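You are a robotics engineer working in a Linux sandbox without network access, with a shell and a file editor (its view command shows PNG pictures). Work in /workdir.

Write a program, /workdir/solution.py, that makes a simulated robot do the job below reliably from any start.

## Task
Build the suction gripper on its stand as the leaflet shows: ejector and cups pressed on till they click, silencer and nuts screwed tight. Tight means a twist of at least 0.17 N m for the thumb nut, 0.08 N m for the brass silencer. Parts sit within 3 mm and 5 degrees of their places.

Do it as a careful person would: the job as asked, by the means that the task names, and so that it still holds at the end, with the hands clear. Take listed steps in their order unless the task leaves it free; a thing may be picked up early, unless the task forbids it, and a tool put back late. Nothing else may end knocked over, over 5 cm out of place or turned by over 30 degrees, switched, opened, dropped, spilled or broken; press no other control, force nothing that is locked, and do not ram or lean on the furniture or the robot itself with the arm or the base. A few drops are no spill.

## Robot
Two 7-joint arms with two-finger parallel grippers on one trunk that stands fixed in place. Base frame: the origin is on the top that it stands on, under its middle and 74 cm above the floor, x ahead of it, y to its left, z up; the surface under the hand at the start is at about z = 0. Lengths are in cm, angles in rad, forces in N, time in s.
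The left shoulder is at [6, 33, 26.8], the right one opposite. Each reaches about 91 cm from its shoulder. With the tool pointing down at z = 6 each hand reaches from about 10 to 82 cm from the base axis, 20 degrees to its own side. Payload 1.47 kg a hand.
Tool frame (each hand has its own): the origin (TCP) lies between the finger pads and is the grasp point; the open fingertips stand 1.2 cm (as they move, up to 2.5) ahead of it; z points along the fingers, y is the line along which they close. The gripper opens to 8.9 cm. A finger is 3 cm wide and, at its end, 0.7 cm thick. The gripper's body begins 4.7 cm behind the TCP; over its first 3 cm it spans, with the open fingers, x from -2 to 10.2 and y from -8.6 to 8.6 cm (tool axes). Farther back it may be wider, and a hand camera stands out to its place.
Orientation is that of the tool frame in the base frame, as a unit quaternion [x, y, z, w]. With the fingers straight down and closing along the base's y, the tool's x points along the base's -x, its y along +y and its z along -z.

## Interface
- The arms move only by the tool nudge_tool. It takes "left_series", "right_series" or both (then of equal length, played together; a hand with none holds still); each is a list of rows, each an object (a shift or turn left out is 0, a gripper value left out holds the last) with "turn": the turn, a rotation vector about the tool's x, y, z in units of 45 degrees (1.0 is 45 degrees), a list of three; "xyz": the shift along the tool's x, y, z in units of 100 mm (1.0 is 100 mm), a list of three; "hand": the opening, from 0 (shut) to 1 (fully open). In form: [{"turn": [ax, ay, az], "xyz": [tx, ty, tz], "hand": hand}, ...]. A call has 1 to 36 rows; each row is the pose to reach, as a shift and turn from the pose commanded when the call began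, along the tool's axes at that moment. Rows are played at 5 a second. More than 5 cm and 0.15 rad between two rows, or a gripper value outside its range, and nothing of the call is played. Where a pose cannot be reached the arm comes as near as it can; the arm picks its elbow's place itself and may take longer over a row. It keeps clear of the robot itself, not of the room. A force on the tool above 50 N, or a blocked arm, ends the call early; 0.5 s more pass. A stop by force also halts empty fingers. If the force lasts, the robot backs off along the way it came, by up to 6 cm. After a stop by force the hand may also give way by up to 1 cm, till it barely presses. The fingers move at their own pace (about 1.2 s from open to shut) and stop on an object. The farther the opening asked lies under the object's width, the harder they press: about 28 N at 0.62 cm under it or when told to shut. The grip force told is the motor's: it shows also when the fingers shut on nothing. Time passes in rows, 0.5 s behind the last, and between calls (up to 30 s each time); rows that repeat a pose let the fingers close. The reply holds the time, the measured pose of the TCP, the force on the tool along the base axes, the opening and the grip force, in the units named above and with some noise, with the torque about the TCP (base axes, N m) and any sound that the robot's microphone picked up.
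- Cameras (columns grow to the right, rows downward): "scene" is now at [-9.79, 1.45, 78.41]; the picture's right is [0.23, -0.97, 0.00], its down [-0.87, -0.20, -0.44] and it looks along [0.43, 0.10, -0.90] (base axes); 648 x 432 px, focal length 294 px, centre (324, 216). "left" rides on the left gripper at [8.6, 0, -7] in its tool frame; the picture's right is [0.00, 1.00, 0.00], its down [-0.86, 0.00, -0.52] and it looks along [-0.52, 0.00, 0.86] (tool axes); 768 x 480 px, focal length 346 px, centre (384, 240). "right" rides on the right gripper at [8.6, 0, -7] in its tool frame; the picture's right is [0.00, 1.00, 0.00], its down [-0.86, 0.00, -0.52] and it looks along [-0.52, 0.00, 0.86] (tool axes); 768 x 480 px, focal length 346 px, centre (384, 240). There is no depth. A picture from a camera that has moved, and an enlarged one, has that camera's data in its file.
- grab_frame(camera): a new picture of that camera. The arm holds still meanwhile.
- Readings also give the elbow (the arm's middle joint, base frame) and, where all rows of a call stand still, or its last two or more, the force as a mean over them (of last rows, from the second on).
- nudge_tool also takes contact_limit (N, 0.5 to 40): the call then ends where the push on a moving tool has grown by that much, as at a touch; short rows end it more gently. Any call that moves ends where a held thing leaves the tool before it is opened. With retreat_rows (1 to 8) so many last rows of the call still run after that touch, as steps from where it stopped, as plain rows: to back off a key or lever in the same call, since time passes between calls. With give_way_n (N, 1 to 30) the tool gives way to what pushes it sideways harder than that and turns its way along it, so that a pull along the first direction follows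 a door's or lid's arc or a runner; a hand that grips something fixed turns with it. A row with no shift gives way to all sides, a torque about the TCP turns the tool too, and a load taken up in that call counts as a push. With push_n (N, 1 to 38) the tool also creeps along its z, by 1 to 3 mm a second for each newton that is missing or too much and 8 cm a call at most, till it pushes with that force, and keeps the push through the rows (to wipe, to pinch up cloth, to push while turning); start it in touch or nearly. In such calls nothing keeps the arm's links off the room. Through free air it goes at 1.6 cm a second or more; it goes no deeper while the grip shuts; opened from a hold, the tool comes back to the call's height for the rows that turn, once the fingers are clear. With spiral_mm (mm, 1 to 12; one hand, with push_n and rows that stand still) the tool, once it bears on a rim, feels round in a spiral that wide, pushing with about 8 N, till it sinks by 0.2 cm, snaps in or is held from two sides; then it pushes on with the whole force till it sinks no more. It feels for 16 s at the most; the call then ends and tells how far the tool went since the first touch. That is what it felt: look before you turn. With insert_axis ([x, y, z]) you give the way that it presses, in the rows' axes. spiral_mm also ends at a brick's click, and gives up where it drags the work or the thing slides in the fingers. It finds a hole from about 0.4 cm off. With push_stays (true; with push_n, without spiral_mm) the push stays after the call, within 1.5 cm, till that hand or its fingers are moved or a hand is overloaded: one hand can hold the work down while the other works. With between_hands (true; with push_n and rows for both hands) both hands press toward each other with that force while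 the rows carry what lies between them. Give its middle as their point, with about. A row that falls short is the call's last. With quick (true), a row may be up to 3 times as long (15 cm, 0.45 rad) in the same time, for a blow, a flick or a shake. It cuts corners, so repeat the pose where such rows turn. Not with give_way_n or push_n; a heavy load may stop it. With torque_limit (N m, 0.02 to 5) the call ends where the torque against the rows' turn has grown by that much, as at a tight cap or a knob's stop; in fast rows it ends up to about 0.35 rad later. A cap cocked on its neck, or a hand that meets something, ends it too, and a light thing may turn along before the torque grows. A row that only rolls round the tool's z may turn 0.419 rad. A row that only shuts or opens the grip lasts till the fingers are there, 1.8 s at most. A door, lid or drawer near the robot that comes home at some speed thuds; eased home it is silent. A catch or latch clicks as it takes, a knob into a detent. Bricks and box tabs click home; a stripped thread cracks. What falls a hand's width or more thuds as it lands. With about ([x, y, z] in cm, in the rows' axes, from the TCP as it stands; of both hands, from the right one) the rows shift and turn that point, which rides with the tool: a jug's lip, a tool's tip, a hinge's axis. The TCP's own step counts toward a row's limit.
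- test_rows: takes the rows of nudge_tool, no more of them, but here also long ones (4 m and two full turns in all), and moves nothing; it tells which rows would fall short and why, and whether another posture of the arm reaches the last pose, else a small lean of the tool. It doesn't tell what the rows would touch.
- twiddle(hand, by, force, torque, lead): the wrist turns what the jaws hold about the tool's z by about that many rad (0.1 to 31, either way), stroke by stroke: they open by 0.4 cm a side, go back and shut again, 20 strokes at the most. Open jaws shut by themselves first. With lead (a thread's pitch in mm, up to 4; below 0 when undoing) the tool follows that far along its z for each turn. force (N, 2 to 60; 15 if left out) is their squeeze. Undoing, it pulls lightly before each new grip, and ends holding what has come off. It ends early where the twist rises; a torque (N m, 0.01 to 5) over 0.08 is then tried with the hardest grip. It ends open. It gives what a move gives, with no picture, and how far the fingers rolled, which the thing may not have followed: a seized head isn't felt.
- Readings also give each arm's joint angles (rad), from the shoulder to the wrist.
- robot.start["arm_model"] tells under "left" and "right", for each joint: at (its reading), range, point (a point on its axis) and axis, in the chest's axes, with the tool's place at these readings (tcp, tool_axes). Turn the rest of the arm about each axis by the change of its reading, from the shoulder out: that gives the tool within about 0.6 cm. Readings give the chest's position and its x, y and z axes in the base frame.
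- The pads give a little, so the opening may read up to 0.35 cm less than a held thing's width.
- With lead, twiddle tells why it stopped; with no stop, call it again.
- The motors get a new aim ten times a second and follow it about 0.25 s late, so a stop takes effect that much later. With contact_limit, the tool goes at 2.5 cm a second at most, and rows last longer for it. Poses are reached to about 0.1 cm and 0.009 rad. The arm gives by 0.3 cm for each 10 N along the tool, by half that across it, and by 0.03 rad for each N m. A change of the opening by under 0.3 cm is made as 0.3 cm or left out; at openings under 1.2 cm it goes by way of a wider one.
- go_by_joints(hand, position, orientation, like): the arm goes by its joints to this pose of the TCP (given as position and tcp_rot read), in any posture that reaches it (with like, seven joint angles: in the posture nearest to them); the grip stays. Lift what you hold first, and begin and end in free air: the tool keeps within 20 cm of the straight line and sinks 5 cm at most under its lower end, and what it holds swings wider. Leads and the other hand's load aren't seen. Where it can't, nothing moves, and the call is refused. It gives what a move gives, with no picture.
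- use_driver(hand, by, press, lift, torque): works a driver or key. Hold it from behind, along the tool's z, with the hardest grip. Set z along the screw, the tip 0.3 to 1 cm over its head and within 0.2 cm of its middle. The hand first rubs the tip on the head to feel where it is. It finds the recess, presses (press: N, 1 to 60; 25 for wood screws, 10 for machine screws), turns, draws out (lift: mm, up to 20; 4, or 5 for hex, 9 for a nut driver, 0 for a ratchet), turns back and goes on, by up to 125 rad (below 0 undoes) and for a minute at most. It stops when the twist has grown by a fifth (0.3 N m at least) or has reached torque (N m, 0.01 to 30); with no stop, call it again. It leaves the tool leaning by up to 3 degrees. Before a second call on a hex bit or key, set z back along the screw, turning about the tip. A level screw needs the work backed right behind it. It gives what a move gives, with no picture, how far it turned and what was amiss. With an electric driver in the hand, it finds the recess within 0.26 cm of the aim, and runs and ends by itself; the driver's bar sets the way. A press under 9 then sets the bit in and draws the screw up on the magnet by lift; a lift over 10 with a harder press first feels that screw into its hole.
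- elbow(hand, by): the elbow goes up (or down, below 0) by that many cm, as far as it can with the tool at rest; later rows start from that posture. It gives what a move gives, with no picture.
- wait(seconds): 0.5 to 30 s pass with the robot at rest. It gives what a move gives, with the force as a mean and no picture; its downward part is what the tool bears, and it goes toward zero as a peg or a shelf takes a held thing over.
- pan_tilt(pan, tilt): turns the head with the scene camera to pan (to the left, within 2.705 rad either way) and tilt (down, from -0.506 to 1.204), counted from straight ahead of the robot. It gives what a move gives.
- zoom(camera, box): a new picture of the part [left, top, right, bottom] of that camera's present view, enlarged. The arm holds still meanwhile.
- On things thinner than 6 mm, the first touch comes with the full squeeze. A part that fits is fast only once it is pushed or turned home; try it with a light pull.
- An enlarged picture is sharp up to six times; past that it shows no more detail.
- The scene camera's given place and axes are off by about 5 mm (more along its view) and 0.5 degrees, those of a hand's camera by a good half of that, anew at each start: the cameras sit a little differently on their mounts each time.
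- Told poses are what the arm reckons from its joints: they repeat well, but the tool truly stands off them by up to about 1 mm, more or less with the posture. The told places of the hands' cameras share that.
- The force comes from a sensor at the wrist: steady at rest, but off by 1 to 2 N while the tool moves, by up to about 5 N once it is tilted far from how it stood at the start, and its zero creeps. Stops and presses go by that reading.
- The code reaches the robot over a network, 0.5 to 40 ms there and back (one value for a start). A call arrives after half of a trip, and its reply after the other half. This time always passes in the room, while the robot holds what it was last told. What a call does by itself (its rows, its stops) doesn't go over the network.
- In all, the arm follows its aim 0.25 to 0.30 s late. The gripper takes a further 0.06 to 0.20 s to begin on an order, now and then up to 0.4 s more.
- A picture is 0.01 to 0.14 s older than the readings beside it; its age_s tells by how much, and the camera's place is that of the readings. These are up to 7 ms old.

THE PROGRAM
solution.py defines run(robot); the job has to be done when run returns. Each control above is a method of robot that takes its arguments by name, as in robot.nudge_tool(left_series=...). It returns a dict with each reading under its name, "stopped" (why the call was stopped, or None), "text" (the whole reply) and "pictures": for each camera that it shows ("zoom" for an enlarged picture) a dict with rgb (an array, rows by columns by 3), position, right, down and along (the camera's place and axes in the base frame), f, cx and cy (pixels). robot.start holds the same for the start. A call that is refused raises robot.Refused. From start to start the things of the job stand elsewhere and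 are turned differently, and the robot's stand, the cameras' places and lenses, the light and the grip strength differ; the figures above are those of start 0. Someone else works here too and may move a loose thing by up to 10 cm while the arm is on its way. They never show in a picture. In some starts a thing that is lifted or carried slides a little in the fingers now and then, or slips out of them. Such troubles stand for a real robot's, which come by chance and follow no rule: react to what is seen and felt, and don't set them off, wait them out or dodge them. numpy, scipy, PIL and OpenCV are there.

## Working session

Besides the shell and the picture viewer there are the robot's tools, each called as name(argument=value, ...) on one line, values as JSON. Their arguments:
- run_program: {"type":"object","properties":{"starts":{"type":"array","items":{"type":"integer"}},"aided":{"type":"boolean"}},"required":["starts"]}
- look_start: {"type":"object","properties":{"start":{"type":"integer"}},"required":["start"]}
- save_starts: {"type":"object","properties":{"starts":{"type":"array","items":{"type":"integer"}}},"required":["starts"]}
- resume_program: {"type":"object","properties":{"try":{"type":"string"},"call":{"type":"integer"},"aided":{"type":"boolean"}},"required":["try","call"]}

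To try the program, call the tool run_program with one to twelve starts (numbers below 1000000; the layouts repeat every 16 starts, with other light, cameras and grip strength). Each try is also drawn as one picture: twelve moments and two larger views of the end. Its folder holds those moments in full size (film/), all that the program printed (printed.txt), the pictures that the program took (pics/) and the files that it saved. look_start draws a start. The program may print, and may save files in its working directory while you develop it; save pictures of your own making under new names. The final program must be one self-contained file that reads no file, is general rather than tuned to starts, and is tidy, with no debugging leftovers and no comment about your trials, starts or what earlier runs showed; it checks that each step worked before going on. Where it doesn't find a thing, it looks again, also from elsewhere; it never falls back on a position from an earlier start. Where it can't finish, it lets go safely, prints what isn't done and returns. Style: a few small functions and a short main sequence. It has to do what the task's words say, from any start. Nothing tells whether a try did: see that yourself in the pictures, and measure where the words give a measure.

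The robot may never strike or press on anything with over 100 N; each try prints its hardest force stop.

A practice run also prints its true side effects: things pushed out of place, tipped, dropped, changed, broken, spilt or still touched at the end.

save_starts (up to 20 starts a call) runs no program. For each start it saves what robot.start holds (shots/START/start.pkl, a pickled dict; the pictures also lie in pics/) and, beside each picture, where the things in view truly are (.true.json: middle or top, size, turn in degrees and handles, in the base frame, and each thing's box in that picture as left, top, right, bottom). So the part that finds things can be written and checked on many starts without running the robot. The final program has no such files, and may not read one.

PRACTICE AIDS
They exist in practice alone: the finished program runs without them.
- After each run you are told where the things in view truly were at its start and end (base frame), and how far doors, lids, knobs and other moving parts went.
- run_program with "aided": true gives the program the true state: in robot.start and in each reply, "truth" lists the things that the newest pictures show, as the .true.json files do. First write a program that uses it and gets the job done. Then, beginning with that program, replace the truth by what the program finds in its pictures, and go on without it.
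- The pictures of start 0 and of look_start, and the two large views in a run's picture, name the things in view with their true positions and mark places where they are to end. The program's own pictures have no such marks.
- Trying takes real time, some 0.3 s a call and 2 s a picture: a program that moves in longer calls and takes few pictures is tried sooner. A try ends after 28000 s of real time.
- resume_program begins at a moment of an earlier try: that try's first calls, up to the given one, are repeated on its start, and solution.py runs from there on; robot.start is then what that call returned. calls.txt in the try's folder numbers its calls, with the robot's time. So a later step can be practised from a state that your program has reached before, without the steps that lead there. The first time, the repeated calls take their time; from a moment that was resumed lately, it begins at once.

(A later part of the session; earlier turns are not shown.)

```bash
cd /workdir/dev; cat s3_view.py s4_find.py
```

```text
# ---------------------------------------------------------------- seeing

class View:
    """A picture, with its camera's pose as told and the shapes known to stand in the way."""

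    def __init__(self, picture, white, mount=np.eye(4)):
        self.rgb = picture["rgb"].astype(np.float32) / np.float32(white)
        self.f, self.centre = picture["f"], np.array([picture["cx"], picture["cy"]]) - 0.5
        axes = np.c_[picture["right"], picture["down"], picture["along"]]
        self.told = pose(picture["position"], Rotation.from_matrix(axes).as_matrix())
        self.mount = mount
        self.screens, self.blurs = [], {}
        self.news = np.ones((*self.rgb.shape[:2], 6), np.uint8)      # 0 where a known thing has that colour

    def expect(self, shape, T):
        """Notes a known shape: what it hides, and where its colours show."""
        self.screens.append((shape, T))
        corners = apply(inv(self.camera) @ T, shape.triangles)
        for colour in set(shape.colours):
            mask = np.ones(self.rgb.shape[:2], np.uint8)
            for triangle in self.pixels(corners[(shape.colours == colour) & (corners[..., 2] > 0.5).all(1)]).astype(np.int32):
                cv2.fillConvexPoly(mask, triangle, 0)
            self.news[..., min(colour, LIGHT)] *= cv2.erode(mask, np.ones((7, 7)))

    @property
    def camera(self):
        return self.told @ self.mount

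    @property
    def bare(self):
        view = copy(self)
        view.screens = []
        return view

    def pixels(self, points):
        return self.f * points[..., :2] / points[..., 2:] + self.centre

    def rays(self, pixels):
        return np.c_[(pixels - self.centre) / self.f, np.ones(len(pixels))]

    def shows(self, points):
        """Which points of the camera's frame are in the picture and not behind a screen."""
        uv = self.pixels(points)
        ok = (points[:, 2] > 1) & (uv > 3).all(1) & (uv < np.array(self.rgb.shape[1::-1]) - 4).all(1)
        for shape, T in self.screens:
            ok &= shape.cast(inv(self.camera) @ T, points / points[:, 2:])[0] > points[:, 2]
        return ok

    def blurred(self, sigma):
        sigma = 2 ** (round(2 * np.log2(max(sigma, 1))) / 2)
        if sigma not in self.blurs:
            self.blurs = dict([*self.blurs.items()][-1:])
            self.blurs[sigma] = cv2.GaussianBlur(cv2.log(self.rgb + 0.2), (0, 0), sigma)
        return self.blurs[sigma]

    def edges(self, shape, T):
        """Index, pixel, picture normal and length (cm across the view) of the shape's visible edge points."""
        i = shape.edges_seen(T)
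        i = i[self.shows(apply(T, shape.points[i]))]
        p = apply(T, shape.points[i])
        uv = self.pixels(p)
        way = (self.pixels(p + 0.01 * shape.tangents[i] @ T[:3, :3].T) - uv) * 100 * p[:, 2:] / self.f
        return i, uv, unit(way) @ [[0, 1], [-1, 0]], shape.lengths[i] * np.linalg.norm(way, axis=1)

    def match(self, shape, T, reach):
        """For each visible edge point, the best edge of the picture within reach (cm) and its weight."""
        i, uv, normal, length = self.edges(shape, T)
        if len(i) == 0:
            return i, uv, normal, length, length
        reach = max(3.0, reach * self.f / apply(T, shape.middle)[2])
        sigma, across = max(1.0, reach / 8), np.linspace(-reach, reach, 25)
        spots = uv[:, None] + across[:, None] * normal[:, None]

        def read(shift):
            q = (spots + sigma * shift[:, None]).astype(np.float32)
            return cv2.remap(self.blurred(sigma), q[..., 0], q[..., 1], cv2.INTER_LINEAR, None, cv2.BORDER_REPLICATE)

        side = normal @ [[0, 1], [-1, 0]]
        a, b, c, d = (read(s * normal + 1.5 * t * side) for s, t in product((1, -1), repeat=2))
        rise = np.linalg.norm(a + b - c - d, axis=2) - np.linalg.norm(a - b + c - d, axis=2)
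        peak = (rise[:, 1:-1] >= rise[:, :-2]) & (rise[:, 1:-1] > rise[:, 2:])
        strength = np.maximum(rise[:, 1:-1] - 0.03, 0) * peak
        strength = strength / (strength + 0.12)
        k = (strength * np.exp(-1.5 * (across[1:-1] / reach) ** 2)).argmax(1)
        row = np.arange(len(i))
        lo, mid, hi = (rise[row, k + j] for j in range(3))
        found = across[k + 1] + np.clip((hi - lo) / (4 * mid - 2 * lo - 2 * hi + 1e-9), -1, 1) * reach / 12
        return i, uv + found[:, None] * normal, normal, length, strength[row, k]


def adjust(shape, views, place, spread, reaches):
    """Finds the numbers x for which the shape's edges meet those of the pictures.

    place(x) gives the shape's pose in each view's camera frame, spread how far each number may be from 0.
    Returns x, the share of the edges that were met, and their length beyond what chance would meet."""
    x = np.zeros(len(spread))
    for reach in reaches:
        matches = [view.match(shape, T, reach) for view, T in zip(views, place(x))]
        length, strength = (np.concatenate([m[k] for m in matches]) for k in (3, 4))

        def misses(x):
            points = [apply(T, shape.points[m[0]]) for T, m in zip(place(x), matches)]
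            return np.concatenate([((v.pixels(p) - m[1]) * m[2]).sum(1) * p[:, 2] / v.f
                                   for v, p, m in zip(views, points, matches)])

        miss = misses(x)
        J = np.array([(misses(x + d) - miss) / 1e-4 for d in 1e-4 * np.eye(len(x))]).T
        change = 0 * x
        for width in reach * np.array([1, 0.5, 0.3, 0.25]):
            near = 1 / (1 + ((miss + J @ change) / width) ** 2)
            weighted = J.T * length * strength * near ** 2 / width ** 2
            change = -np.linalg.solve(weighted @ J + np.diag(np.power(spread, -2.0)), weighted @ miss + x / spread / spread)
        x = x + change
    met = (length * strength * near).sum()
    return x, met / (length.sum() + 1e-9), met - 0.2 * length.sum()



def ramp(values, none, full):
    return np.clip((values - none) / (full - none), 0, 1)


def colour_shares(rgb):
    """How well each pixel goes with BLUE, RED, BRASS, DARK, LIGHT and STEEL, from 0 to 1."""
    r, g, b = np.moveaxis(rgb, -1, 0) / (rgb.sum(-1) + 0.3)
    blue, red = ramp(b - r, 0.08, 0.18), ramp(r - g, 0.14, 0.24)
    brass = ramp(g - b, 0.03, 0.09) * (1 - red)
    grey, level = 1 - np.maximum.reduce([blue, red, brass]), rgb.mean(-1)
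    return np.stack([blue, red, brass, grey * ramp(level, 0.7, 0.5), grey * ramp(level, 0.45, 0.65), grey / 2], -1)


def colour_votes(rgb, news):
    """How much each pixel speaks for or against each colour; a colour that known things have there is no news."""
    return np.minimum(2 * colour_shares(rgb) - 1, news) * (2, 3, 2, 2, 1, 0.5)


def ground_height(ground, points):
    """The height of the table, holder or stand under each point."""
    height = np.zeros(points.shape[:-1])
    for thing in ground:
        local = apply(inv(thing.T), points)
        for half_x, half_y, z in thing.kind.floors:
            over = (np.abs(local[..., :2]) < (half_x - 0.25, half_y - 0.25)).all(-1) & (local[..., 2] > z - 1.3)
            height[over] = np.maximum(height[over], z)
    return height


def settle(shape, T, eye, ground):
    """Shifts the pose along the line of sight till the shape rests on what is under it."""
    slide = np.linspace(-2.5, 2.5, 251)[:, None] * unit(apply(T, shape.middle) - eye)
    corners = apply(T, shape.corners)
    points = slide[:, None] + corners[corners[:, 2] < corners[:, 2].min() + 1.2]
    air = (points[..., 2] - ground_height(ground, points)).min(1)
    return pose(slide[np.argmin(20 * np.abs(air) + np.linalg.norm(slide, axis=1))]) @ T


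def refine(shape, T, views, spread, reaches, axes=np.eye(3), nudges=()):
    """Fits a pose by shifts and turns about the axes, starting from T and from each nudge off it.

    Gives the pose, the share of its edges that were met and its score."""
    frame, fits = pose(apply(T, shape.middle), axes), []
    for nudge in (np.zeros(6), *nudges):
        def moved(x):
            return frame @ step(nudge + x) @ inv(frame) @ T

        x, share, surplus = adjust(shape, views, lambda x: [inv(v.camera) @ moved(x) for v in views], np.array(spread), reaches)
        fits.append((moved(x), share, surplus / shape.radius + sum(colour_score(v, shape, moved(x)) for v in views)))
    return max(fits, key=lambda fit: fit[2])


def colour_samples(view, shape, T):
    """Pixels spread over the shape at T (camera frame), its colours there and the area of each, in radii squared."""
    middle = apply(T, shape.middle)
    spots = middle + np.c_[np.mgrid[-10:11, -10:11].reshape(2, -1).T, np.zeros(441)] * shape.radius / 8
    rays = spots / spots[:, 2:]
    depth, colour = shape.cast(T, rays)
    i = np.nonzero(colour >= 0)[0]
    i = i[view.shows(rays[i] * depth[i, None])]
    return view.pixels(rays[i]), colour[i], 1 / 64


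def cue_spots(kind, view, ground):
    """Places on the bench where the picture shows the kind's colour, the clearest first, each with the floor's height."""
    pixels = view.f * kind.shape.radius * view.camera[2, 2] / -view.camera[2, 3]
    stride = int(np.clip(pixels / 6, 1, 12))
    v, u = np.mgrid[:view.rgb.shape[0]:stride, :view.rgb.shape[1]:stride]
    rgb, news = (cv2.resize(np.float32(image), u.shape[::-1], interpolation=cv2.INTER_AREA)
                 for image in (view.rgb, view.news[..., kind.cue]))

    def spread(values, radii):
        return cv2.GaussianBlur(np.ascontiguousarray(values), (0, 0), min(radii * pixels / stride, 30))

    cue = colour_shares(rgb)[..., kind.cue] * (0.2 + 0.8 * news)
    if kind is EJECTOR:
        level = rgb.mean(2)
        cue = cue + ramp(level / cv2.morphologyEx(level, cv2.MORPH_OPEN, np.ones((int(pixels / stride) + 2,) * 2)), 1.2, 2)
    clear = np.where(spread(cue, 0.3) > 0.06, 1 + spread(cue, 0.3) - spread(cue, 1), 0)
    order = np.argsort(-clear, axis=None)[:(clear > 0).sum()]
    rays = view.rays(np.c_[u.flat[order], v.flat[order]] + stride / 2) @ view.camera[:3, :3].T
    eye, spots = view.camera[:3, 3], []
    for level in sorted({0, *(floor[2] for thing in ground for floor in thing.kind.floors)}):
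        points = eye + rays * (level + kind.cue_z - eye[2]) / np.minimum(rays[:, 2:], -0.1)
        ok = (ground_height(ground, points) == level) & (np.abs(points[:, :2] - (32, 3)) < (30 + kind.cue_z, 55)).all(1)
        ok[ok] = view.shows(apply(inv(view.camera), points[ok]))
        spots += [(rank, points[rank], level) for rank in np.nonzero(ok)[0]]
    return [spot[1:] for spot in sorted(spots, key=lambda spot: spot[0])]


def patch_round(view, middle, scale):
    """Maps of the edges in eight directions and of the colours, 101 pixels wide, round a pixel of the picture."""
    def cut(image):
        return cv2.warpAffine(image, np.c_[scale * np.eye(2), 50 - scale * middle], (101, 101), borderMode=cv2.BORDER_REPLICATE)

    rgb = cut(cv2.GaussianBlur(view.rgb, (0, 0), max(0.3, 0.5 / scale)))
    down, right = np.gradient(cv2.GaussianBlur(np.log(rgb + 0.2), (0, 0), 0.8), axis=(0, 1))
    rise = np.stack([np.linalg.norm(np.cos(a) * right + np.sin(a) * down, axis=2) for a in np.arange(8) * np.pi / 8], 2)
    rise = np.maximum(rise - np.roll(rise, 4, 2) - 0.008, 0)
    return np.dstack([rise / (rise + 0.04) - 0.3, colour_votes(rgb, cut(view.news))]).astype(np.float32)


def guesses(kind, view, spot, level):
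    """The poses near the spot that suit the picture best, out of all the ways that the kind can lie."""
    shape, eye, to_camera = kind.shape, view.camera[:3, 3], inv(view.camera)
    seen = apply(to_camera, spot)
    middle, scale = view.pixels(seen), 20 * seen[2] / (shape.radius * view.f)
    windows = np.lib.stride_tricks.sliding_window_view(patch_round(view, middle, scale), (41, 41), axis=(0, 1))
    found = []
    for rest, period in kind.rests:
        height = level + (apply(rest, shape.middle) - apply(rest, shape.corners))[:, 2].max()

        def lying(ray, yaw):
            return pose(eye + ray * (height - eye[2]) / ray[2]) @ turn(Z, yaw) @ rest @ pose(-shape.middle)

        rated = []
        for yaw in range(0, period, 12 if shape.radius < 4 else 4):
            T = to_camera @ lying(spot - eye, yaw)
            _, edge, normal, length = view.bare.edges(shape, T)
            face, colour, area = colour_samples(view.bare, shape, T)
            u, v = np.clip(np.rint((np.r_[edge, face] - middle) * scale + 30), 0, 60).astype(int).T
            channel = np.r_[np.rint(np.arctan2(normal[:, 1], normal[:, 0]) * 8 / np.pi).astype(int) % 8, 8 + colour]
            score = np.tensordot(np.r_[length / shape.radius, np.full(len(face), area)], windows[v, u, channel], 1)
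            shift = np.array(np.unravel_index(score.argmax(), score.shape))[::-1] - 20
            rated.append((score.max(), yaw, lying(view.camera[:3, :3] @ view.rays((middle + shift / scale)[None])[0], yaw)))
        peaks = [r for k, r in enumerate(rated) if r[0] >= max(rated[k - 1][0], rated[(k + 1) % len(rated)][0])]
        found += sorted(peaks, key=lambda r: -r[0])[:3]
    return [(score, T) for score, _, T in sorted(found, key=lambda r: -r[0])[:4]]


def rate(kind, T, view, ground):
    """Fits a guess to the picture; gives a score and the pose."""
    shape, eye = kind.shape, view.camera[:3, 3]
    fine = max(0.12, 2.5 * np.linalg.norm(apply(T, shape.middle) - eye) / view.f)
    lean = 0.03 if kind in PARTS else 0.002
    T = refine(shape, T, [view], (1, 1, 0.02, lean, lean, 0.2), np.geomspace(max(fine, 0.12 * shape.radius + 0.1), fine, 5))[0]
    T, _, score = refine(shape, settle(shape, T, eye, ground), [view], (1, 1, 0.01, lean, lean, 0.2), [fine])
    return score, T


def colour_score(view, shape, T):
    uv, colour, area = colour_samples(view, shape, inv(view.camera) @ T)
    u, v = np.rint(uv).astype(int).T
    return area * colour_votes(view.rgb[v, u], view.news[v, u])[np.arange(len(u)), colour].sum()


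def find(kind, views, ground, tries, where=lambda spot: True):
    """Things of that kind in the pictures, as (score, thing), the best first."""
    found, spacing = [], min(kind.shape.radius, 10)
    for view in views:
        tried = []
        for spot, level in cue_spots(kind, view, ground):
            if len(tried) < tries and where(spot) and all(np.linalg.norm(spot - other) > spacing for other in tried):
                tried.append(spot)
                found += [(*rate(kind, T, view, ground), view.camera[:3, 3])
                          for score, T in guesses(kind, view, spot, level) if score > 0.5 * kind.sure]
    best = []
    for score, T, eye in sorted(found, key=lambda entry: -entry[0]):
        thing = Thing(kind, T, kind not in (STAND, LEAFLET))
        sight = unit(thing.middle - eye)
        if all(np.linalg.norm(np.cross(other.cloud - eye, sight), axis=1).min() > 0.8 for _, other in best):
            best.append((score, thing))
    return best
```

```bash
cd /workdir/dev; cat s5_arm.py s6_hand.py
```

```text
# ---------------------------------------------------------------- the gripper and the arm as geometry

OPEN, PAD = 8.9, 1.6
DOWN = turn(Y, 180)
LENS_AXIS = np.array([-0.518, 0, 0.8555])


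def fingertip(gap):
    """How far the fingertips stand ahead of the TCP; they swing on 5.5 cm links."""
    return np.sqrt(5.5 ** 2 - (gap / 2 - 0.9) ** 2) - 3.0


def gripper_boxes(gap):
    """Boxes (low corner, high corner) round the gripper, in the tool's frame."""
    g, tip = gap / 2, fingertip(gap)
    finger = [((-PAD, g, tip - 4.2), (PAD, g + 0.7, tip)),
              ((-0.95, g, tip - 4.2), (0.95, g + 1.35, tip - 0.85)),
              ((-1.5, min(g, 1.2), -5), (1.5, g + 2.3, tip - 3.95)),
              ((-0.9, g, -5), (0.9, g + 3.4, tip - 5)),
              ((-0.9, 3, -9), (0.9, g + 5.2 - 0.1 * gap, tip - 5.9))]
    mirrored = [((a[0], -b[1], a[2]), (b[0], -a[1], b[2])) for a, b in finger]
    body = [((-2.5, -5.2, -8), (2.5, 5.2, -4.6)), ((-3.8, -5.2, -18), (3.8, 5.2, -8)),
            ((-5.6, -1.7, -12.5), (0, 1.7, -7.9)), ((0, -1.4, -13), (10.6, 1.4, -8)), ((6.8, -1.4, -10), (10.6, 1.4, -6.2))]
    return np.array(finger + mirrored + body)


def box_distance(boxes, points):
    """The least distance of the points from the boxes; below 0 inside."""
    out = np.abs(points[:, None] - boxes.mean(1)) - (boxes[:, 1] - boxes[:, 0]) / 2
    return (np.linalg.norm(np.maximum(out, 0), axis=2) + np.minimum(out.max(2), 0)).min(initial=np.inf)


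def box_points(boxes, n=2):
    shares = np.array(list(product(np.linspace(0, 1, n), repeat=3)))
    return (boxes[:, :1] + shares * (boxes[:, 1:] - boxes[:, :1])).reshape(-1, 3)


def finger_shape(gap, margin=0.12):
    """The fingers as a camera sees them, a little enlarged."""
    return Shape([(rect(*(b - a)[:2] / 2, *(a + b)[:2] / 2), [(margin, a[2]), (margin, b[2] + margin)], DARK)
                  for a, b in gripper_boxes(gap)[[0, 1, 2, 5, 6, 7]]], 5)


class Linkage:
    """Joint angles to tool pose and back, for one arm."""

    def __init__(self, start, name):
        model, chest = start["arm_model"][name], np.array(start["chest position"])
        self.at, self.limits = np.array(model["at"]), np.array(model["range"])
        self.points, self.axes = np.array(model["point"]) + chest, unit(np.array(model["axis"]))
        self.tool = pose(model["tcp"] + chest, Rotation.from_quat(start[name + "_tcp_rot"]).as_matrix())

    def forward(self, q):
        """The tool's pose, and a point and the direction of each joint's axis."""
        T, points, axes = np.eye(4), [], []
        for point, axis, R in zip(self.points, self.axes, Rotation.from_rotvec(self.axes * (q - self.at)[:, None]).as_matrix()):
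            points.append(apply(T, point))
            axes.append(T[:3, :3] @ axis)
            T = T @ pose(point - R @ point, R)
        return T @ self.tool, np.array(points), np.array(axes)

    def solve(self, goal, q):
        """Joint angles near q that reach the goal well inside their limits, or None."""
        ease = np.array([1, 1, 0.25, 1, 1, 1, 1])
        for _ in range(40):
            T, points, axes = self.forward(q)
            miss = np.r_[(goal - T)[:3, 3] / 30, cv2.Rodrigues(goal[:3, :3] @ T[:3, :3].T)[0][:, 0]]
            if np.abs(miss).max() < 2e-3:
                return q if q[3] > 0.65 else None
            J = np.r_[np.cross(axes, T[:3, 3] - points).T / 30, axes.T]
            change = ease * (J.T @ np.linalg.solve(J * ease @ J.T + 1e-3 * np.eye(6), miss))
            q = np.clip(q + change / max(1, np.abs(change).max() / 0.5), self.limits[:, 0] + 0.15, self.limits[:, 1] - 0.15)
        return None

    def postures(self, goal):
        """Postures that reach the goal, the easiest first."""
        way = goal[:3, 3] - 22 * goal[:3, 2] - self.points[0]
        swing = np.arctan2(way[1], way[0]) * self.axes[0, 2]
        seeds = [np.array([swing, -0.2, 0, 2.0, roll, 1.3, spin]) for roll, spin in product((0, 1.2, -1.2), (0, 2.2, -2.2))]
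        found = []
        for q in (self.solve(goal, seed) for seed in seeds):
            if q is not None and all(np.abs(q - other).max() > 0.15 for other in found):
                found.append(q)
        return sorted(found, key=self.strain)

    def strain(self, q):
        room = np.minimum(q - self.limits[:, 0], self.limits[:, 1] - q)
        return 4 * np.maximum(0.55 - room, 0).sum() + abs(q[2]) + 0.3 * abs(q[4]) + 3 * max(0, 0.35 - abs(q[5]))

    def balls(self, q):
        """The tool's pose, and the middles of balls of 6.5 cm radius that cover the arm from shoulder to flange."""
        T, p, axes = self.forward(q)
        bend = p[4] + axes[4] * ((p[3] - p[4]) @ axes[4])
        chain = [p[1], p[2], p[3], (3 * bend + p[4]) / 4, p[4], apply(T, -25 * Z), apply(T, -16 * Z)]
        return T, np.concatenate([np.linspace(a, b, 4)[1:] for a, b in zip(chain, chain[1:])])

    def keep_out(self, q):
        """Middles and radii of balls round the trunk and this arm's shoulder, which the other gripper may not enter."""
        _, p, axes = self.forward(q)
        rods = [(p[1] - 8.8 * axes[1], p[1] + 8.8 * axes[1], 6), (p[1] * (1, 1, 0), p[1], 7.8), (p[1], p[2], 8.5),
                ((-4.7, 0, 0), (-4.7, 0, 22), 5.3)]
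        return np.concatenate([np.linspace((*a, radius), (*b, radius), 9) for a, b, radius in rods])


# ---------------------------------------------------------------- the robot

STILL = np.zeros((3, 6))


def table_white(picture):
    """The colour of the grey table in a camera's first picture."""
    rgb = picture["rgb"].astype(float)
    rows, columns = rgb.shape[:2]
    rgb = (rgb[:rows // 3] if picture["position"][0] > 0 else rgb[rows // 3:2 * rows // 3, columns // 4:-columns // 4]).reshape(-1, 3)
    level = rgb.mean(1)
    return np.median(rgb[(np.ptp(rgb, axis=1) < 0.15 * level) & (level > 0.7 * np.percentile(level, 70))], axis=0)


class Camera:
    def __init__(self, robot, name):
        first = robot.start["pictures"][name]
        self.robot, self.name, self.white = robot, name, table_white(first)
        self.first, self.size = View(first, self.white), np.array(first["rgb"].shape[1::-1])
        self.told, self.mount = self.first.told, np.eye(4)      # the mount is the true camera in the told one's frame

    def aim(self):
        """Turns the head to the bench."""
        self.robot.pan_tilt(pan=0, tilt=1.1)
        self.told = View(self.robot.grab_frame(camera=self.name)["pictures"][self.name], self.white).told

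    def shoot(self, points):
        """An enlarged picture that holds the points (base frame)."""
        points = apply(inv(self.told @ self.mount), points)
        uv = np.clip(self.first.pixels(points[points[:, 2] > 1]), 0, self.size)
        half = self.size / 2 * np.clip((np.ptp(uv, axis=0) / self.size).max(), 1 / 6, 0.98)
        middle = np.clip((uv.min(0) + uv.max(0)) / 2, half, self.size - half)
        box = [int(v) for v in (*(middle - half), *(middle + half))]
        return View(self.robot.zoom(camera=self.name, box=box)["pictures"]["zoom"], self.white, self.mount)


class Hand:
    """One arm with its gripper and camera."""

    def __init__(self, robot, name):
        self.robot, self.name, self.reading = robot, name, robot.start
        self.side = 1 if name == "left" else -1
        self.linkage, self.camera = Linkage(robot.start, name), Camera(robot, name)
        self.lens = inv(self.T) @ self.camera.first.told
        self.home = pose((30, self.side * 44, 32)) @ turn(Z, -self.side * 90) @ DOWN
        self.home_q = self.linkage.postures(self.home)[0]
        self.keep_out = self.linkage.keep_out(self.home_q)
        self.part = self.hold = None        # the thing held and its pose in the tool's frame
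        self.width = self.lay = None        # its width there, and a pose in which it can lie on the bench
        self.heard = ""

    def read(self, what):
        return np.array(self.reading[f"{self.name}_{what}"])

    @property
    def T(self):
        return pose(self.read("position"), Rotation.from_quat(self.read("tcp_rot")).as_matrix())

    @property
    def q(self):
        return self.read("joint angles")

    @property
    def gap(self):
        return float(self.read("finger_gap"))

    @property
    def boxes(self):
        """Boxes round the gripper and what it holds."""
        held = [apply(self.hold, self.part.kind.shape.corners)] if self.part else []
        return np.array([*gripper_boxes(self.gap), *[(corners.min(0), corners.max(0)) for corners in held]])

    @property
    def squash(self):
        """How the fingers flatten the held part, in its own frame."""
        kind, across = self.part.kind, self.hold[1, :3]
        loss = np.clip(self.width - self.gap - 0.05, 0, kind.give) / self.width
        return pose(kind.shape.middle, np.eye(3) - loss * np.outer(across, across)) @ pose(-kind.shape.middle)

    def call(self, control, **arguments):
        try:
            self.reading = getattr(self.robot, control)(**arguments)
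        except self.robot.Refused as refusal:
            raise Refused(f"the {self.name} arm refused a move ({refusal})")
        self.heard += str(self.reading.get("heard", ""))
        if self.part and self.gap < 0.3:
            name, self.part = self.part.kind.name, None
            raise Lost(f"the {name} slipped out of the fingers")
        if self.part:
            self.part.T = self.T @ self.hold
        return self.reading

    def play(self, steps, gap=None, **options):
        grip = {} if gap is None else {"hand": float(np.clip(gap / OPEN, 0, 1))}
        rows = [{"xyz": list(s[:3] / 10), "turn": list(s[3:] / (np.pi / 4)), **grip} for s in steps]
        return self.call("nudge_tool", **{self.name + "_series": rows}, **options)

    def move(self, goal, pace=2.5, gap=None, **options):
        """A straight move, pace cm a row; tells why it was stopped, if it was."""
        way = between(self.T, goal)
        rows = int(min(33, max(np.linalg.norm(way[:3]) / pace, np.linalg.norm(way[3:]) / 0.1))) + 1
        shares = [*np.linspace(0, 1, rows + 1)[1:], 1, 1]
        return self.play([way * share for share in shares], gap, **options)["stopped"]

    def reach(self, goal, **options):
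        """A straight move that is repeated till the hand is within half a millimetre."""
        for _ in range(4):
            self.move(goal, **options)
            if np.linalg.norm((self.T - goal)[:3, 3]) < 0.05:
                break

    def go(self, T, q):
        """Swings the arm by its joints; tells whether the robot found a way."""
        try:
            self.call("go_by_joints", hand=self.name, position=list(T[:3, 3]), like=list(q),
                      orientation=list(Rotation.from_matrix(T[:3, :3]).as_quat()))
        except Refused:
            return False
        if np.linalg.norm((self.T - T)[:3, 3]) > 1:
            raise Trouble(f"the {self.name} arm was stopped on its way")
        return True

    def grip(self, gap):
        self.play(STILL, gap)

    def look(self, points):
        self.camera.told = self.T @ self.lens
        view = self.camera.shoot(points)
        view.tool = view.told @ inv(self.lens)
        view.expect(finger_shape(self.gap), view.tool)
        return view
```

```bash
cd /workdir/dev; cat s7_plan.py s9_mount.py
```

```text
# ---------------------------------------------------------------- planning

BACK, HIGH = 7, 15.5        # how far before a grip the hand looks; the height above which it travels
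HULL = box_points(gripper_boxes(6))
CHANCE = np.random.default_rng(0)
POST = Kind("post", Shape([(disc(sides=12), [(7, 0), (7, 1.2), (5.5, 1.2), (5.5, 33)], STEEL)], 0.8), STEEL, [])


class Bench:
    """What is known to stand on the bench, and the room that it leaves."""

    def __init__(self, robot):
        self.hands, self.head = [Hand(robot, name) for name in HANDS], Camera(robot, "scene")
        self.things = [Thing(POST, pose(at), False) for at in ((0, 0, 0), (6, 33, 0), (6, -33, 0))]
        self.stand = self.leaflet = None
        self.setbacks = 0       # failed attempts at the present step; they vary the choice of grips
        self.doubts = []        # places where a part was expected and not found

    @property
    def ground(self):
        return [thing for thing in self.things if thing.kind.floors]

    def loose(self, kind):
        return [thing for thing in self.things if thing.kind is kind and thing.loose]

    def other(self, hand):
        return self.hands[hand is self.hands[0]]

    def room(self, T, boxes, skip=None, more=()):
        """How far boxes in the frame T stay from the wall and from all things but one."""
        corners = apply(T, box_points(boxes))
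        low, high = corners.min(0), corners.max(0)
        room = [min(3, self.leaflet.middle[0] + 2 - high[0]) if low[2] > 0.15 else -1]
        for thing in (*self.things, *more):
            if thing is not skip and np.linalg.norm(thing.middle - T[:3, 3]) < thing.kind.shape.radius + 22:
                cloud = thing.cloud
                cloud = cloud[((cloud > low - (3, 3, 0.15)) & (cloud < high + 3)).all(1)]
                room.append(box_distance(boxes, apply(inv(T), cloud)) - (0.8 if thing.kind in (LEAFLET, POST) else 0))
        return min(room)

    def arm_clear(self, hand, q):
        """Whether the arm keeps off the wall, the bench, the leaflet, the stand and the parked arm."""
        T, balls = hand.linkage.balls(q)
        near, out = np.r_[self.leaflet.cloud, self.stand.cloud[::20] + 6 * Z], self.other(hand).keep_out
        return (balls[:, 0].max() < self.leaflet.middle[0] - 4 and balls[:, 2].min() > 11 and cdist(balls, near).min() > 7
                and (cdist(balls, out[:, :3]) > out[:, 3] + 4.4).all() and (cdist(apply(T, HULL), out[:, :3]) > out[:, 3]).all())

    def way_clear(self, hand, start, end):
        """Whether the arm can swing from one posture to the other."""
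        other = self.other(hand)
        fingers = apply(other.T, box_points(other.boxes, 4))
        for q in np.linspace(start, end, 14)[1:-1]:
            T = hand.linkage.forward(q)[0]
            if min(self.room(T, hand.boxes, hand.part), box_distance(hand.boxes, apply(inv(T), fingers))) < 1.2:
                return False
            if not self.arm_clear(hand, q):
                return False
        return True

    def postures(self, hand, T):
        return [q for q in hand.linkage.postures(T) if hand.linkage.strain(q) < 3 and self.arm_clear(hand, q)]


def aloft(T, boxes):
    """The pose, raised if need be till the boxes are above all that stands on the bench."""
    return pose(max(0, HIGH - apply(T, box_points(boxes))[:, 2].min()) * Z) @ T


def backed(T, distance=BACK):
    return T @ pose(-distance * Z)


@dataclass
class Grip:
    tool: np.ndarray        # the tool's pose in the part's frame
    width: float
    cost: float
    spare: float = 1.6      # how much wider the fingers stand as they come

    def boxes(self, wide=True):
        return np.concatenate([gripper_boxes(self.width + extra) for extra in {0, wide * self.spare}])


def grips(sites, angles=(0,), slides=(0,), depths=(0.4,)):
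    """Grips at the sites, by the angle of approach, the place on the pads and how far the tips pass the site."""
    for rank, (point, axes, width) in enumerate(sites):
        for axis, sign, angle in product(axes, (1, -1), angles):
            z = turn(axis, angle)[:3, :3] @ (-Z if abs(axis[2]) < 0.5 else Y)
            frame = pose(point, np.c_[np.cross(sign * axis, z), sign * axis, z])
            for slide, depth in product(slides, depths):
                cost = 0.1 * rank + 0.6 * abs(slide) + 2 * (max(depths) - depth)
                yield Grip(frame @ pose((slide, 0, depth - fingertip(width))), width, cost)


def any_grips(sites):
    return grips(sites, range(0, 360, 15), (0, 0.7, -0.7, 1.25, -1.25), (0.55, 0.4, 0.25))


def workable(bench, part, candidates, hands, wanted=lambda hand, grip: True):
    """The hands and grips by which the part can be picked up: those with most room first, then the plainest."""
    ranked = []
    for grip in candidates:
        T = part.T @ grip.tool
        lean = degrees_between(T[:3, 2], -Z)
        if lean < 70 and abs(T[2, 1]) < 0.3:
            for rank, hand in enumerate(hands):
                facing = unit((T[:3, 3] - hand.linkage.points[0])[:2]) @ T[:2, 0]
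                ranked.append((grip.cost + lean / 25 + 0.7 * rank + 0.15 * facing + bench.setbacks * CHANCE.random(), hand, grip))
    ranked.sort(key=lambda entry: entry[0])
    for spare, margin, limit in ((1.6, 0.6, 1), (1.0, 0.25, 3), (0.8, 0.08, np.inf)):
        for cost, hand, grip in ranked:
            grip, T = replace(grip, spare=spare), part.T @ grip.tool
            way = [T, backed(T, BACK / 2), backed(T), aloft(backed(T), grip.boxes())]
            if cost < ranked[0][0] + limit and all(bench.room(W, grip.boxes(), part) > margin for W in way):
                own = box_distance(gripper_boxes(grip.width + 0.3), apply(inv(grip.tool), part.kind.shape.cloud))
                if own > 0.03 and bench.postures(hand, T) and bench.postures(hand, way[-1]) and wanted(hand, grip):
                    yield hand, grip


def apart(giving, taking, margin=0.3):
    """Whether two grips on one part leave each other room to come, open and go."""
    for moving, still in ((giving, taking), (taking, giving)):
        points = apply(inv(moving.tool) @ still.tool, box_points(still.boxes(False), 5))
        if any(box_distance(moving.boxes(), points + back * Z) < margin for back in (0, 1.5, 4)):
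            return False
    return True


def meetings(bench, giver, giving, taking):
    """Poses in mid-air at which a part can pass from the giver's grip to the other hand's."""
    across = unit(giving.tool[:3, 2] - taking.tool[:3, 2])
    along = unit(giving.tool[:3, 2] + taking.tool[:3, 2] + 0.01 * giving.tool[:3, 0])
    along = unit(along - across * (along @ across))
    level = pose(axes=np.c_[-giver.side * Y, -Z, giver.side * X] @ np.c_[across, along, np.cross(across, along)].T)
    for swing, tip, roll in product((0, 25, -25), (0, 20, -20), (0, -30, 30, -60, 60, -90, 90, 180)):
        T = pose((min(34, bench.leaflet.middle[0] - 24), 0, 30)) @ turn(Z, swing) @ turn(X, tip) @ turn(Y, roll) @ level
        stops = [(hand, grip, backed(T @ grip.tool, back))
                 for hand, grip in ((giver, giving), (bench.other(giver), taking)) for back in (0, BACK + 3)]
        if all(bench.room(W, grip.boxes()) > 2.5 and bench.postures(hand, W) for hand, grip, W in stops):
            yield T


def landings(bench, hand, hold, seat, width):
    """The turns about its own axis with which the hand can bring a part so held onto its seat."""
    def tool(angle):
        return bench.stand.T @ seat.T @ turn(Z, angle) @ inv(hold)

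    for angle in sorted(seat.kind.turns, key=lambda a: unit((tool(a)[:3, 3] - hand.linkage.points[0])[:2]) @ tool(a)[:2, 0]):
        if bench.room(tool(angle), gripper_boxes(width + 1.2), hand.part or seat.part) > 0.3 and bench.postures(hand, tool(angle)):
            yield angle


def can_land(bench, hand, grip, seat):
    return next(landings(bench, hand, inv(grip.tool), seat, grip.width), None) is not None


def passing(bench, part, hands, seat):
    """A plan to turn the part upright by passing it on: the giver, both grips and where they meet."""
    takings = list(grips(part.kind.top_grips[:3]))
    takings = takings[::3] if len(takings) > 6 else takings
    takings = {hand: [taking for taking in takings if can_land(bench, bench.other(hand), taking, seat)] for hand in hands}
    for giver, giving in workable(bench, part, any_grips(part.kind.low_grips), hands):
        for taking in takings[giver]:
            T = next(meetings(bench, giver, giving, taking), None) if apart(giving, taking) else None
            if T is not None:
                return giver, giving, taking, T
    return None


def plan_to_mount(bench, part, seat):
    """A hand and a grip that lead to the seat, directly or by passing the part on; None if there is none."""
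    hands = sorted(bench.hands, key=lambda hand: abs(hand.T[1, 3]) / 4 - hand.side * part.middle[1])
    if part.T[2, 2] < 0.9:
        return passing(bench, part, hands, seat)
    candidates = grips(part.kind.top_grips[:3], slides=(0, 0.6, -0.6))
    return next(workable(bench, part, candidates, hands, lambda hand, grip: can_land(bench, hand, grip, seat)), None)


def plan_to_move(bench, part):
    hands, kind = sorted(bench.hands, key=lambda hand: -hand.side * part.middle[1]), part.kind
    return next(workable(bench, part, any_grips([*kind.top_grips, *kind.odd_grips, *kind.low_grips]), hands), None)


def free_places(bench, hand, T):
    """Poses like T in which the held part could be set down with room all round, the roomiest first."""
    part = hand.part
    clouds = np.concatenate([thing.cloud[::5, :2] for thing in bench.things if thing is not part])
    spots = np.array(list(product(range(18, 48, 3), range(-36, 37, 3))))
    room = np.array([np.linalg.norm(clouds - spot, axis=1).min() for spot in spots])
    room = np.minimum(room, part.kind.shape.radius + 8) - 0.03 * np.linalg.norm(spots - (33, 5 * hand.side), axis=1)
    rest = pose((0, 0, -apply(T, part.kind.shape.corners)[:, 2].min())) @ T
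    rest = pose(-apply(rest, part.kind.shape.middle) * (1, 1, 0)) @ rest
    for spot, yaw in product(spots[np.argsort(-room)[:12]], (0, 45, -45, 90, -90, 180)):
        yield pose((*spot, 0)) @ turn(Z, yaw) @ rest


# ---------------------------------------------------------------- mounting

TRIES = 8
RAISED = [np.r_[0, 0, z, 0, 0, 0] for z in (0.5, 1)]


def seat_as_seen(bench, seat, view):
    """The seat's pose, from where the picture shows the thing that the part goes on."""
    host, T = (seat.guide.part, seat.guide.T) if seat.guide else (bench.stand, FLAT)
    view = with_screens(view, all_but(bench, host))
    seen, share, _ = refine(host.kind.shape, bench.stand.T @ T, [view], (0.3, 0.3, 0.03, 0.001, 0.001, 0.02), CLOSE, nudges=SIDEWAYS)
    if share < 0.2:
        raise Trouble(f"the {host.kind.name} is not seen in its place")
    return seen @ inv(T) @ seat.T


def is_on(part, goal, above):
    """Whether the part stands straight at the goal or no more than so far above it."""
    off = (part.T - goal)[:3, 3]
    return np.linalg.norm(off[:2]) < 0.3 and -0.3 < off[2] < above and degrees_between(part.T[:3, 2], Z) < 5


def hover(bench, hand, seat):
    """Brings the held part over its seat; gives the pose that the part is to end in."""
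    angle = next(landings(bench, hand, hand.hold, seat, hand.width), None)
    if angle is None:
        raise Trouble(f"the {seat.kind.name} cannot be brought to its seat")
    goal = bench.stand.T @ seat.T @ turn(Z, angle)
    come_to(bench, hand, pose((seat.kind.entry + 1.5) * Z) @ goal @ inv(hand.hold), goal @ inv(hand.hold))
    view = hand.look(np.r_[hand.part.cloud, ball(goal[:3, 3], 3.5)])
    check_hold(hand, view)
    return seat_as_seen(bench, seat, view) @ turn(Z, angle)


def lower(hand, goal):
    """Lowers the held part and, if it catches, feels for the way in; tells whether it has entered."""
    part, tool = hand.part, goal @ inv(hand.hold)
    hand.reach(pose((part.kind.entry + 0.2) * Z) @ tool, pace=0.5)
    hand.move(pose(-0.4 * Z) @ tool, pace=0.12, contact_limit=4)
    if (part.T - goal)[2, 3] > part.kind.proud:
        hand.play(STILL, push_n=8, spiral_mm=4, insert_axis=list(-hand.T[2, :3]))
        check_hold(hand, hand.look(ball(part.middle, part.kind.shape.radius + 1)))
    return is_on(part, goal, part.kind.proud)


def put_on(bench, hand, seat):
    """Sets the held part on its seat; gives the pose that it is to end in."""
    for _ in range(3):
        goal = hover(bench, hand, seat)
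        seat.part = hand.part
        if lower(hand, goal):
            return goal
    raise Trouble(f"the {seat.kind.name} does not go onto its seat")


def press(hand):
    """Pushes the held part home, till it clicks or withstands a light pull."""
    kind = hand.part.kind
    for force in (kind.push, 38):
        hand.play(np.zeros((10, 6)), push_n=force, insert_axis=list(-hand.T[2, :3]))
        if "snap" in hand.heard or "click" in hand.heard:
            return
    hand.move(hand.T)
    if not hand.move(pose(0.8 * Z) @ hand.T, pace=0.04, contact_limit=3):
        raise Trouble(f"the {kind.name} did not click")


def screw(hand):
    """Turns the held part tight, with the hand set on its axis."""
    kind, height = hand.part.kind, next(grips(hand.part.kind.top_grips)).tool[2, 3]
    across = unit(hand.T[:3, 1] * (1, 1, 0))
    centred = pose(hand.part.T[:3, 3] + height * Z, np.c_[np.cross(Z, across), across, -Z])
    if np.linalg.norm(between(hand.T, centred) / (0.2, 0.2, 0.3, 0.04, 0.04, 1)) > 1:
        let_go(hand)
        hand.reach(centred, pace=0.5)
    hand.part = None
    for _ in range(5):
        stopped = hand.call("twiddle", hand=hand.name, by=31, torque=kind.twist, lead=1.0)["stopped"]
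        if stopped or (centred - hand.T)[2, 3] > kind.proud + 0.3:
            break
    if "torque asked for" not in str(stopped):
        raise Trouble(f"the {kind.name} did not get tight")


def look_on_seat(bench, hand, seat, goal):
    """Measures how the part stands on its seat."""
    part = seat.part
    view = with_screens(hand.look(ball(goal[:3, 3], part.kind.shape.radius + 2.5)), all_but(bench, part))
    part.T, _, score = refine(part.kind.shape, goal, [view], (0.15, 0.15, 0.3, 0.03, 0.03, 0.03), CLOSE, nudges=RAISED)
    if score < 1:
        seat.part = None
        raise Lost(f"the {part.kind.name} is not on its seat")


def grip_again(bench, seat):
    """Takes hold of the part that was left on its seat; gives the hand."""
    part = seat.part
    part.T = bench.stand.T @ seat.T
    for hand, grip in workable(bench, part, grips(part.kind.top_grips[:3]), bench.hands):
        come_to(bench, hand, backed(part.T @ grip.tool), part.T @ grip.tool, grip.width + 3)
        look_on_seat(bench, hand, seat, part.T)
        close_on(hand, part, grip)
        hand.lay = FLAT
        return hand
    raise Trouble(f"there is no room to grip the {part.kind.name} on its seat")


def mount(bench, seat):
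    """One step of the leaflet: fetches the part, sets it on, makes it fast and looks at the result."""
    hand = grip_again(bench, seat) if seat.part else fetch(bench, seat)
    part, goal, hand.heard = hand.part, bench.stand.T @ seat.T, ""
    if not is_on(part, goal, part.kind.proud):
        goal = put_on(bench, hand, seat)
    if part.kind.push:
        press(hand)
    if part.kind.twist:
        screw(hand)
    else:
        let_go(hand)
    hand.move(backed(hand.T, 5), pace=1)
    look_on_seat(bench, hand, seat, goal)
    if not is_on(part, goal, 0.3):
        raise Trouble(f"the {part.kind.name} does not sit in its place")
    part.T, part.loose = bench.stand.T @ seat.T, False


# ---------------------------------------------------------------- the job

def free_hands(bench, seats):
    for hand in bench.hands:
        if hand.part:
            for seat in seats:
                seat.part = None if seat.part is hand.part else seat.part
            set_down(bench, hand)


def keep_trying(bench, seats, task, *arguments):
    """Does the task; after a setback it frees the hands, looks over the bench and starts on it again."""
    for bench.setbacks in range(TRIES):
        try:
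            if bench.setbacks:
                free_hands(bench, seats)
                if not any(seat.part and seat.part.loose for seat in seats):
                    survey(bench)
            return task(bench, *arguments)
        except Trouble as trouble:
            print(f"Setback: {trouble}.")
    raise Trouble("too many setbacks")


def run(robot):
    bench, seats = Bench(robot), leaflet_steps()
    try:
        get_to_know(bench)
        keep_trying(bench, seats, clear_round_stand, seats)
        for seat in seats:
            keep_trying(bench, seats, mount, seat)
    except Trouble as trouble:
        print(f"Stopped: {trouble}.")
    for hand in bench.hands:
        park(bench, hand)
    left = [seat.kind.name for seat in seats if not seat.part or seat.part.loose]
    print("Not mounted: " + ", ".join(left) if left else "The suction gripper is built.")
```

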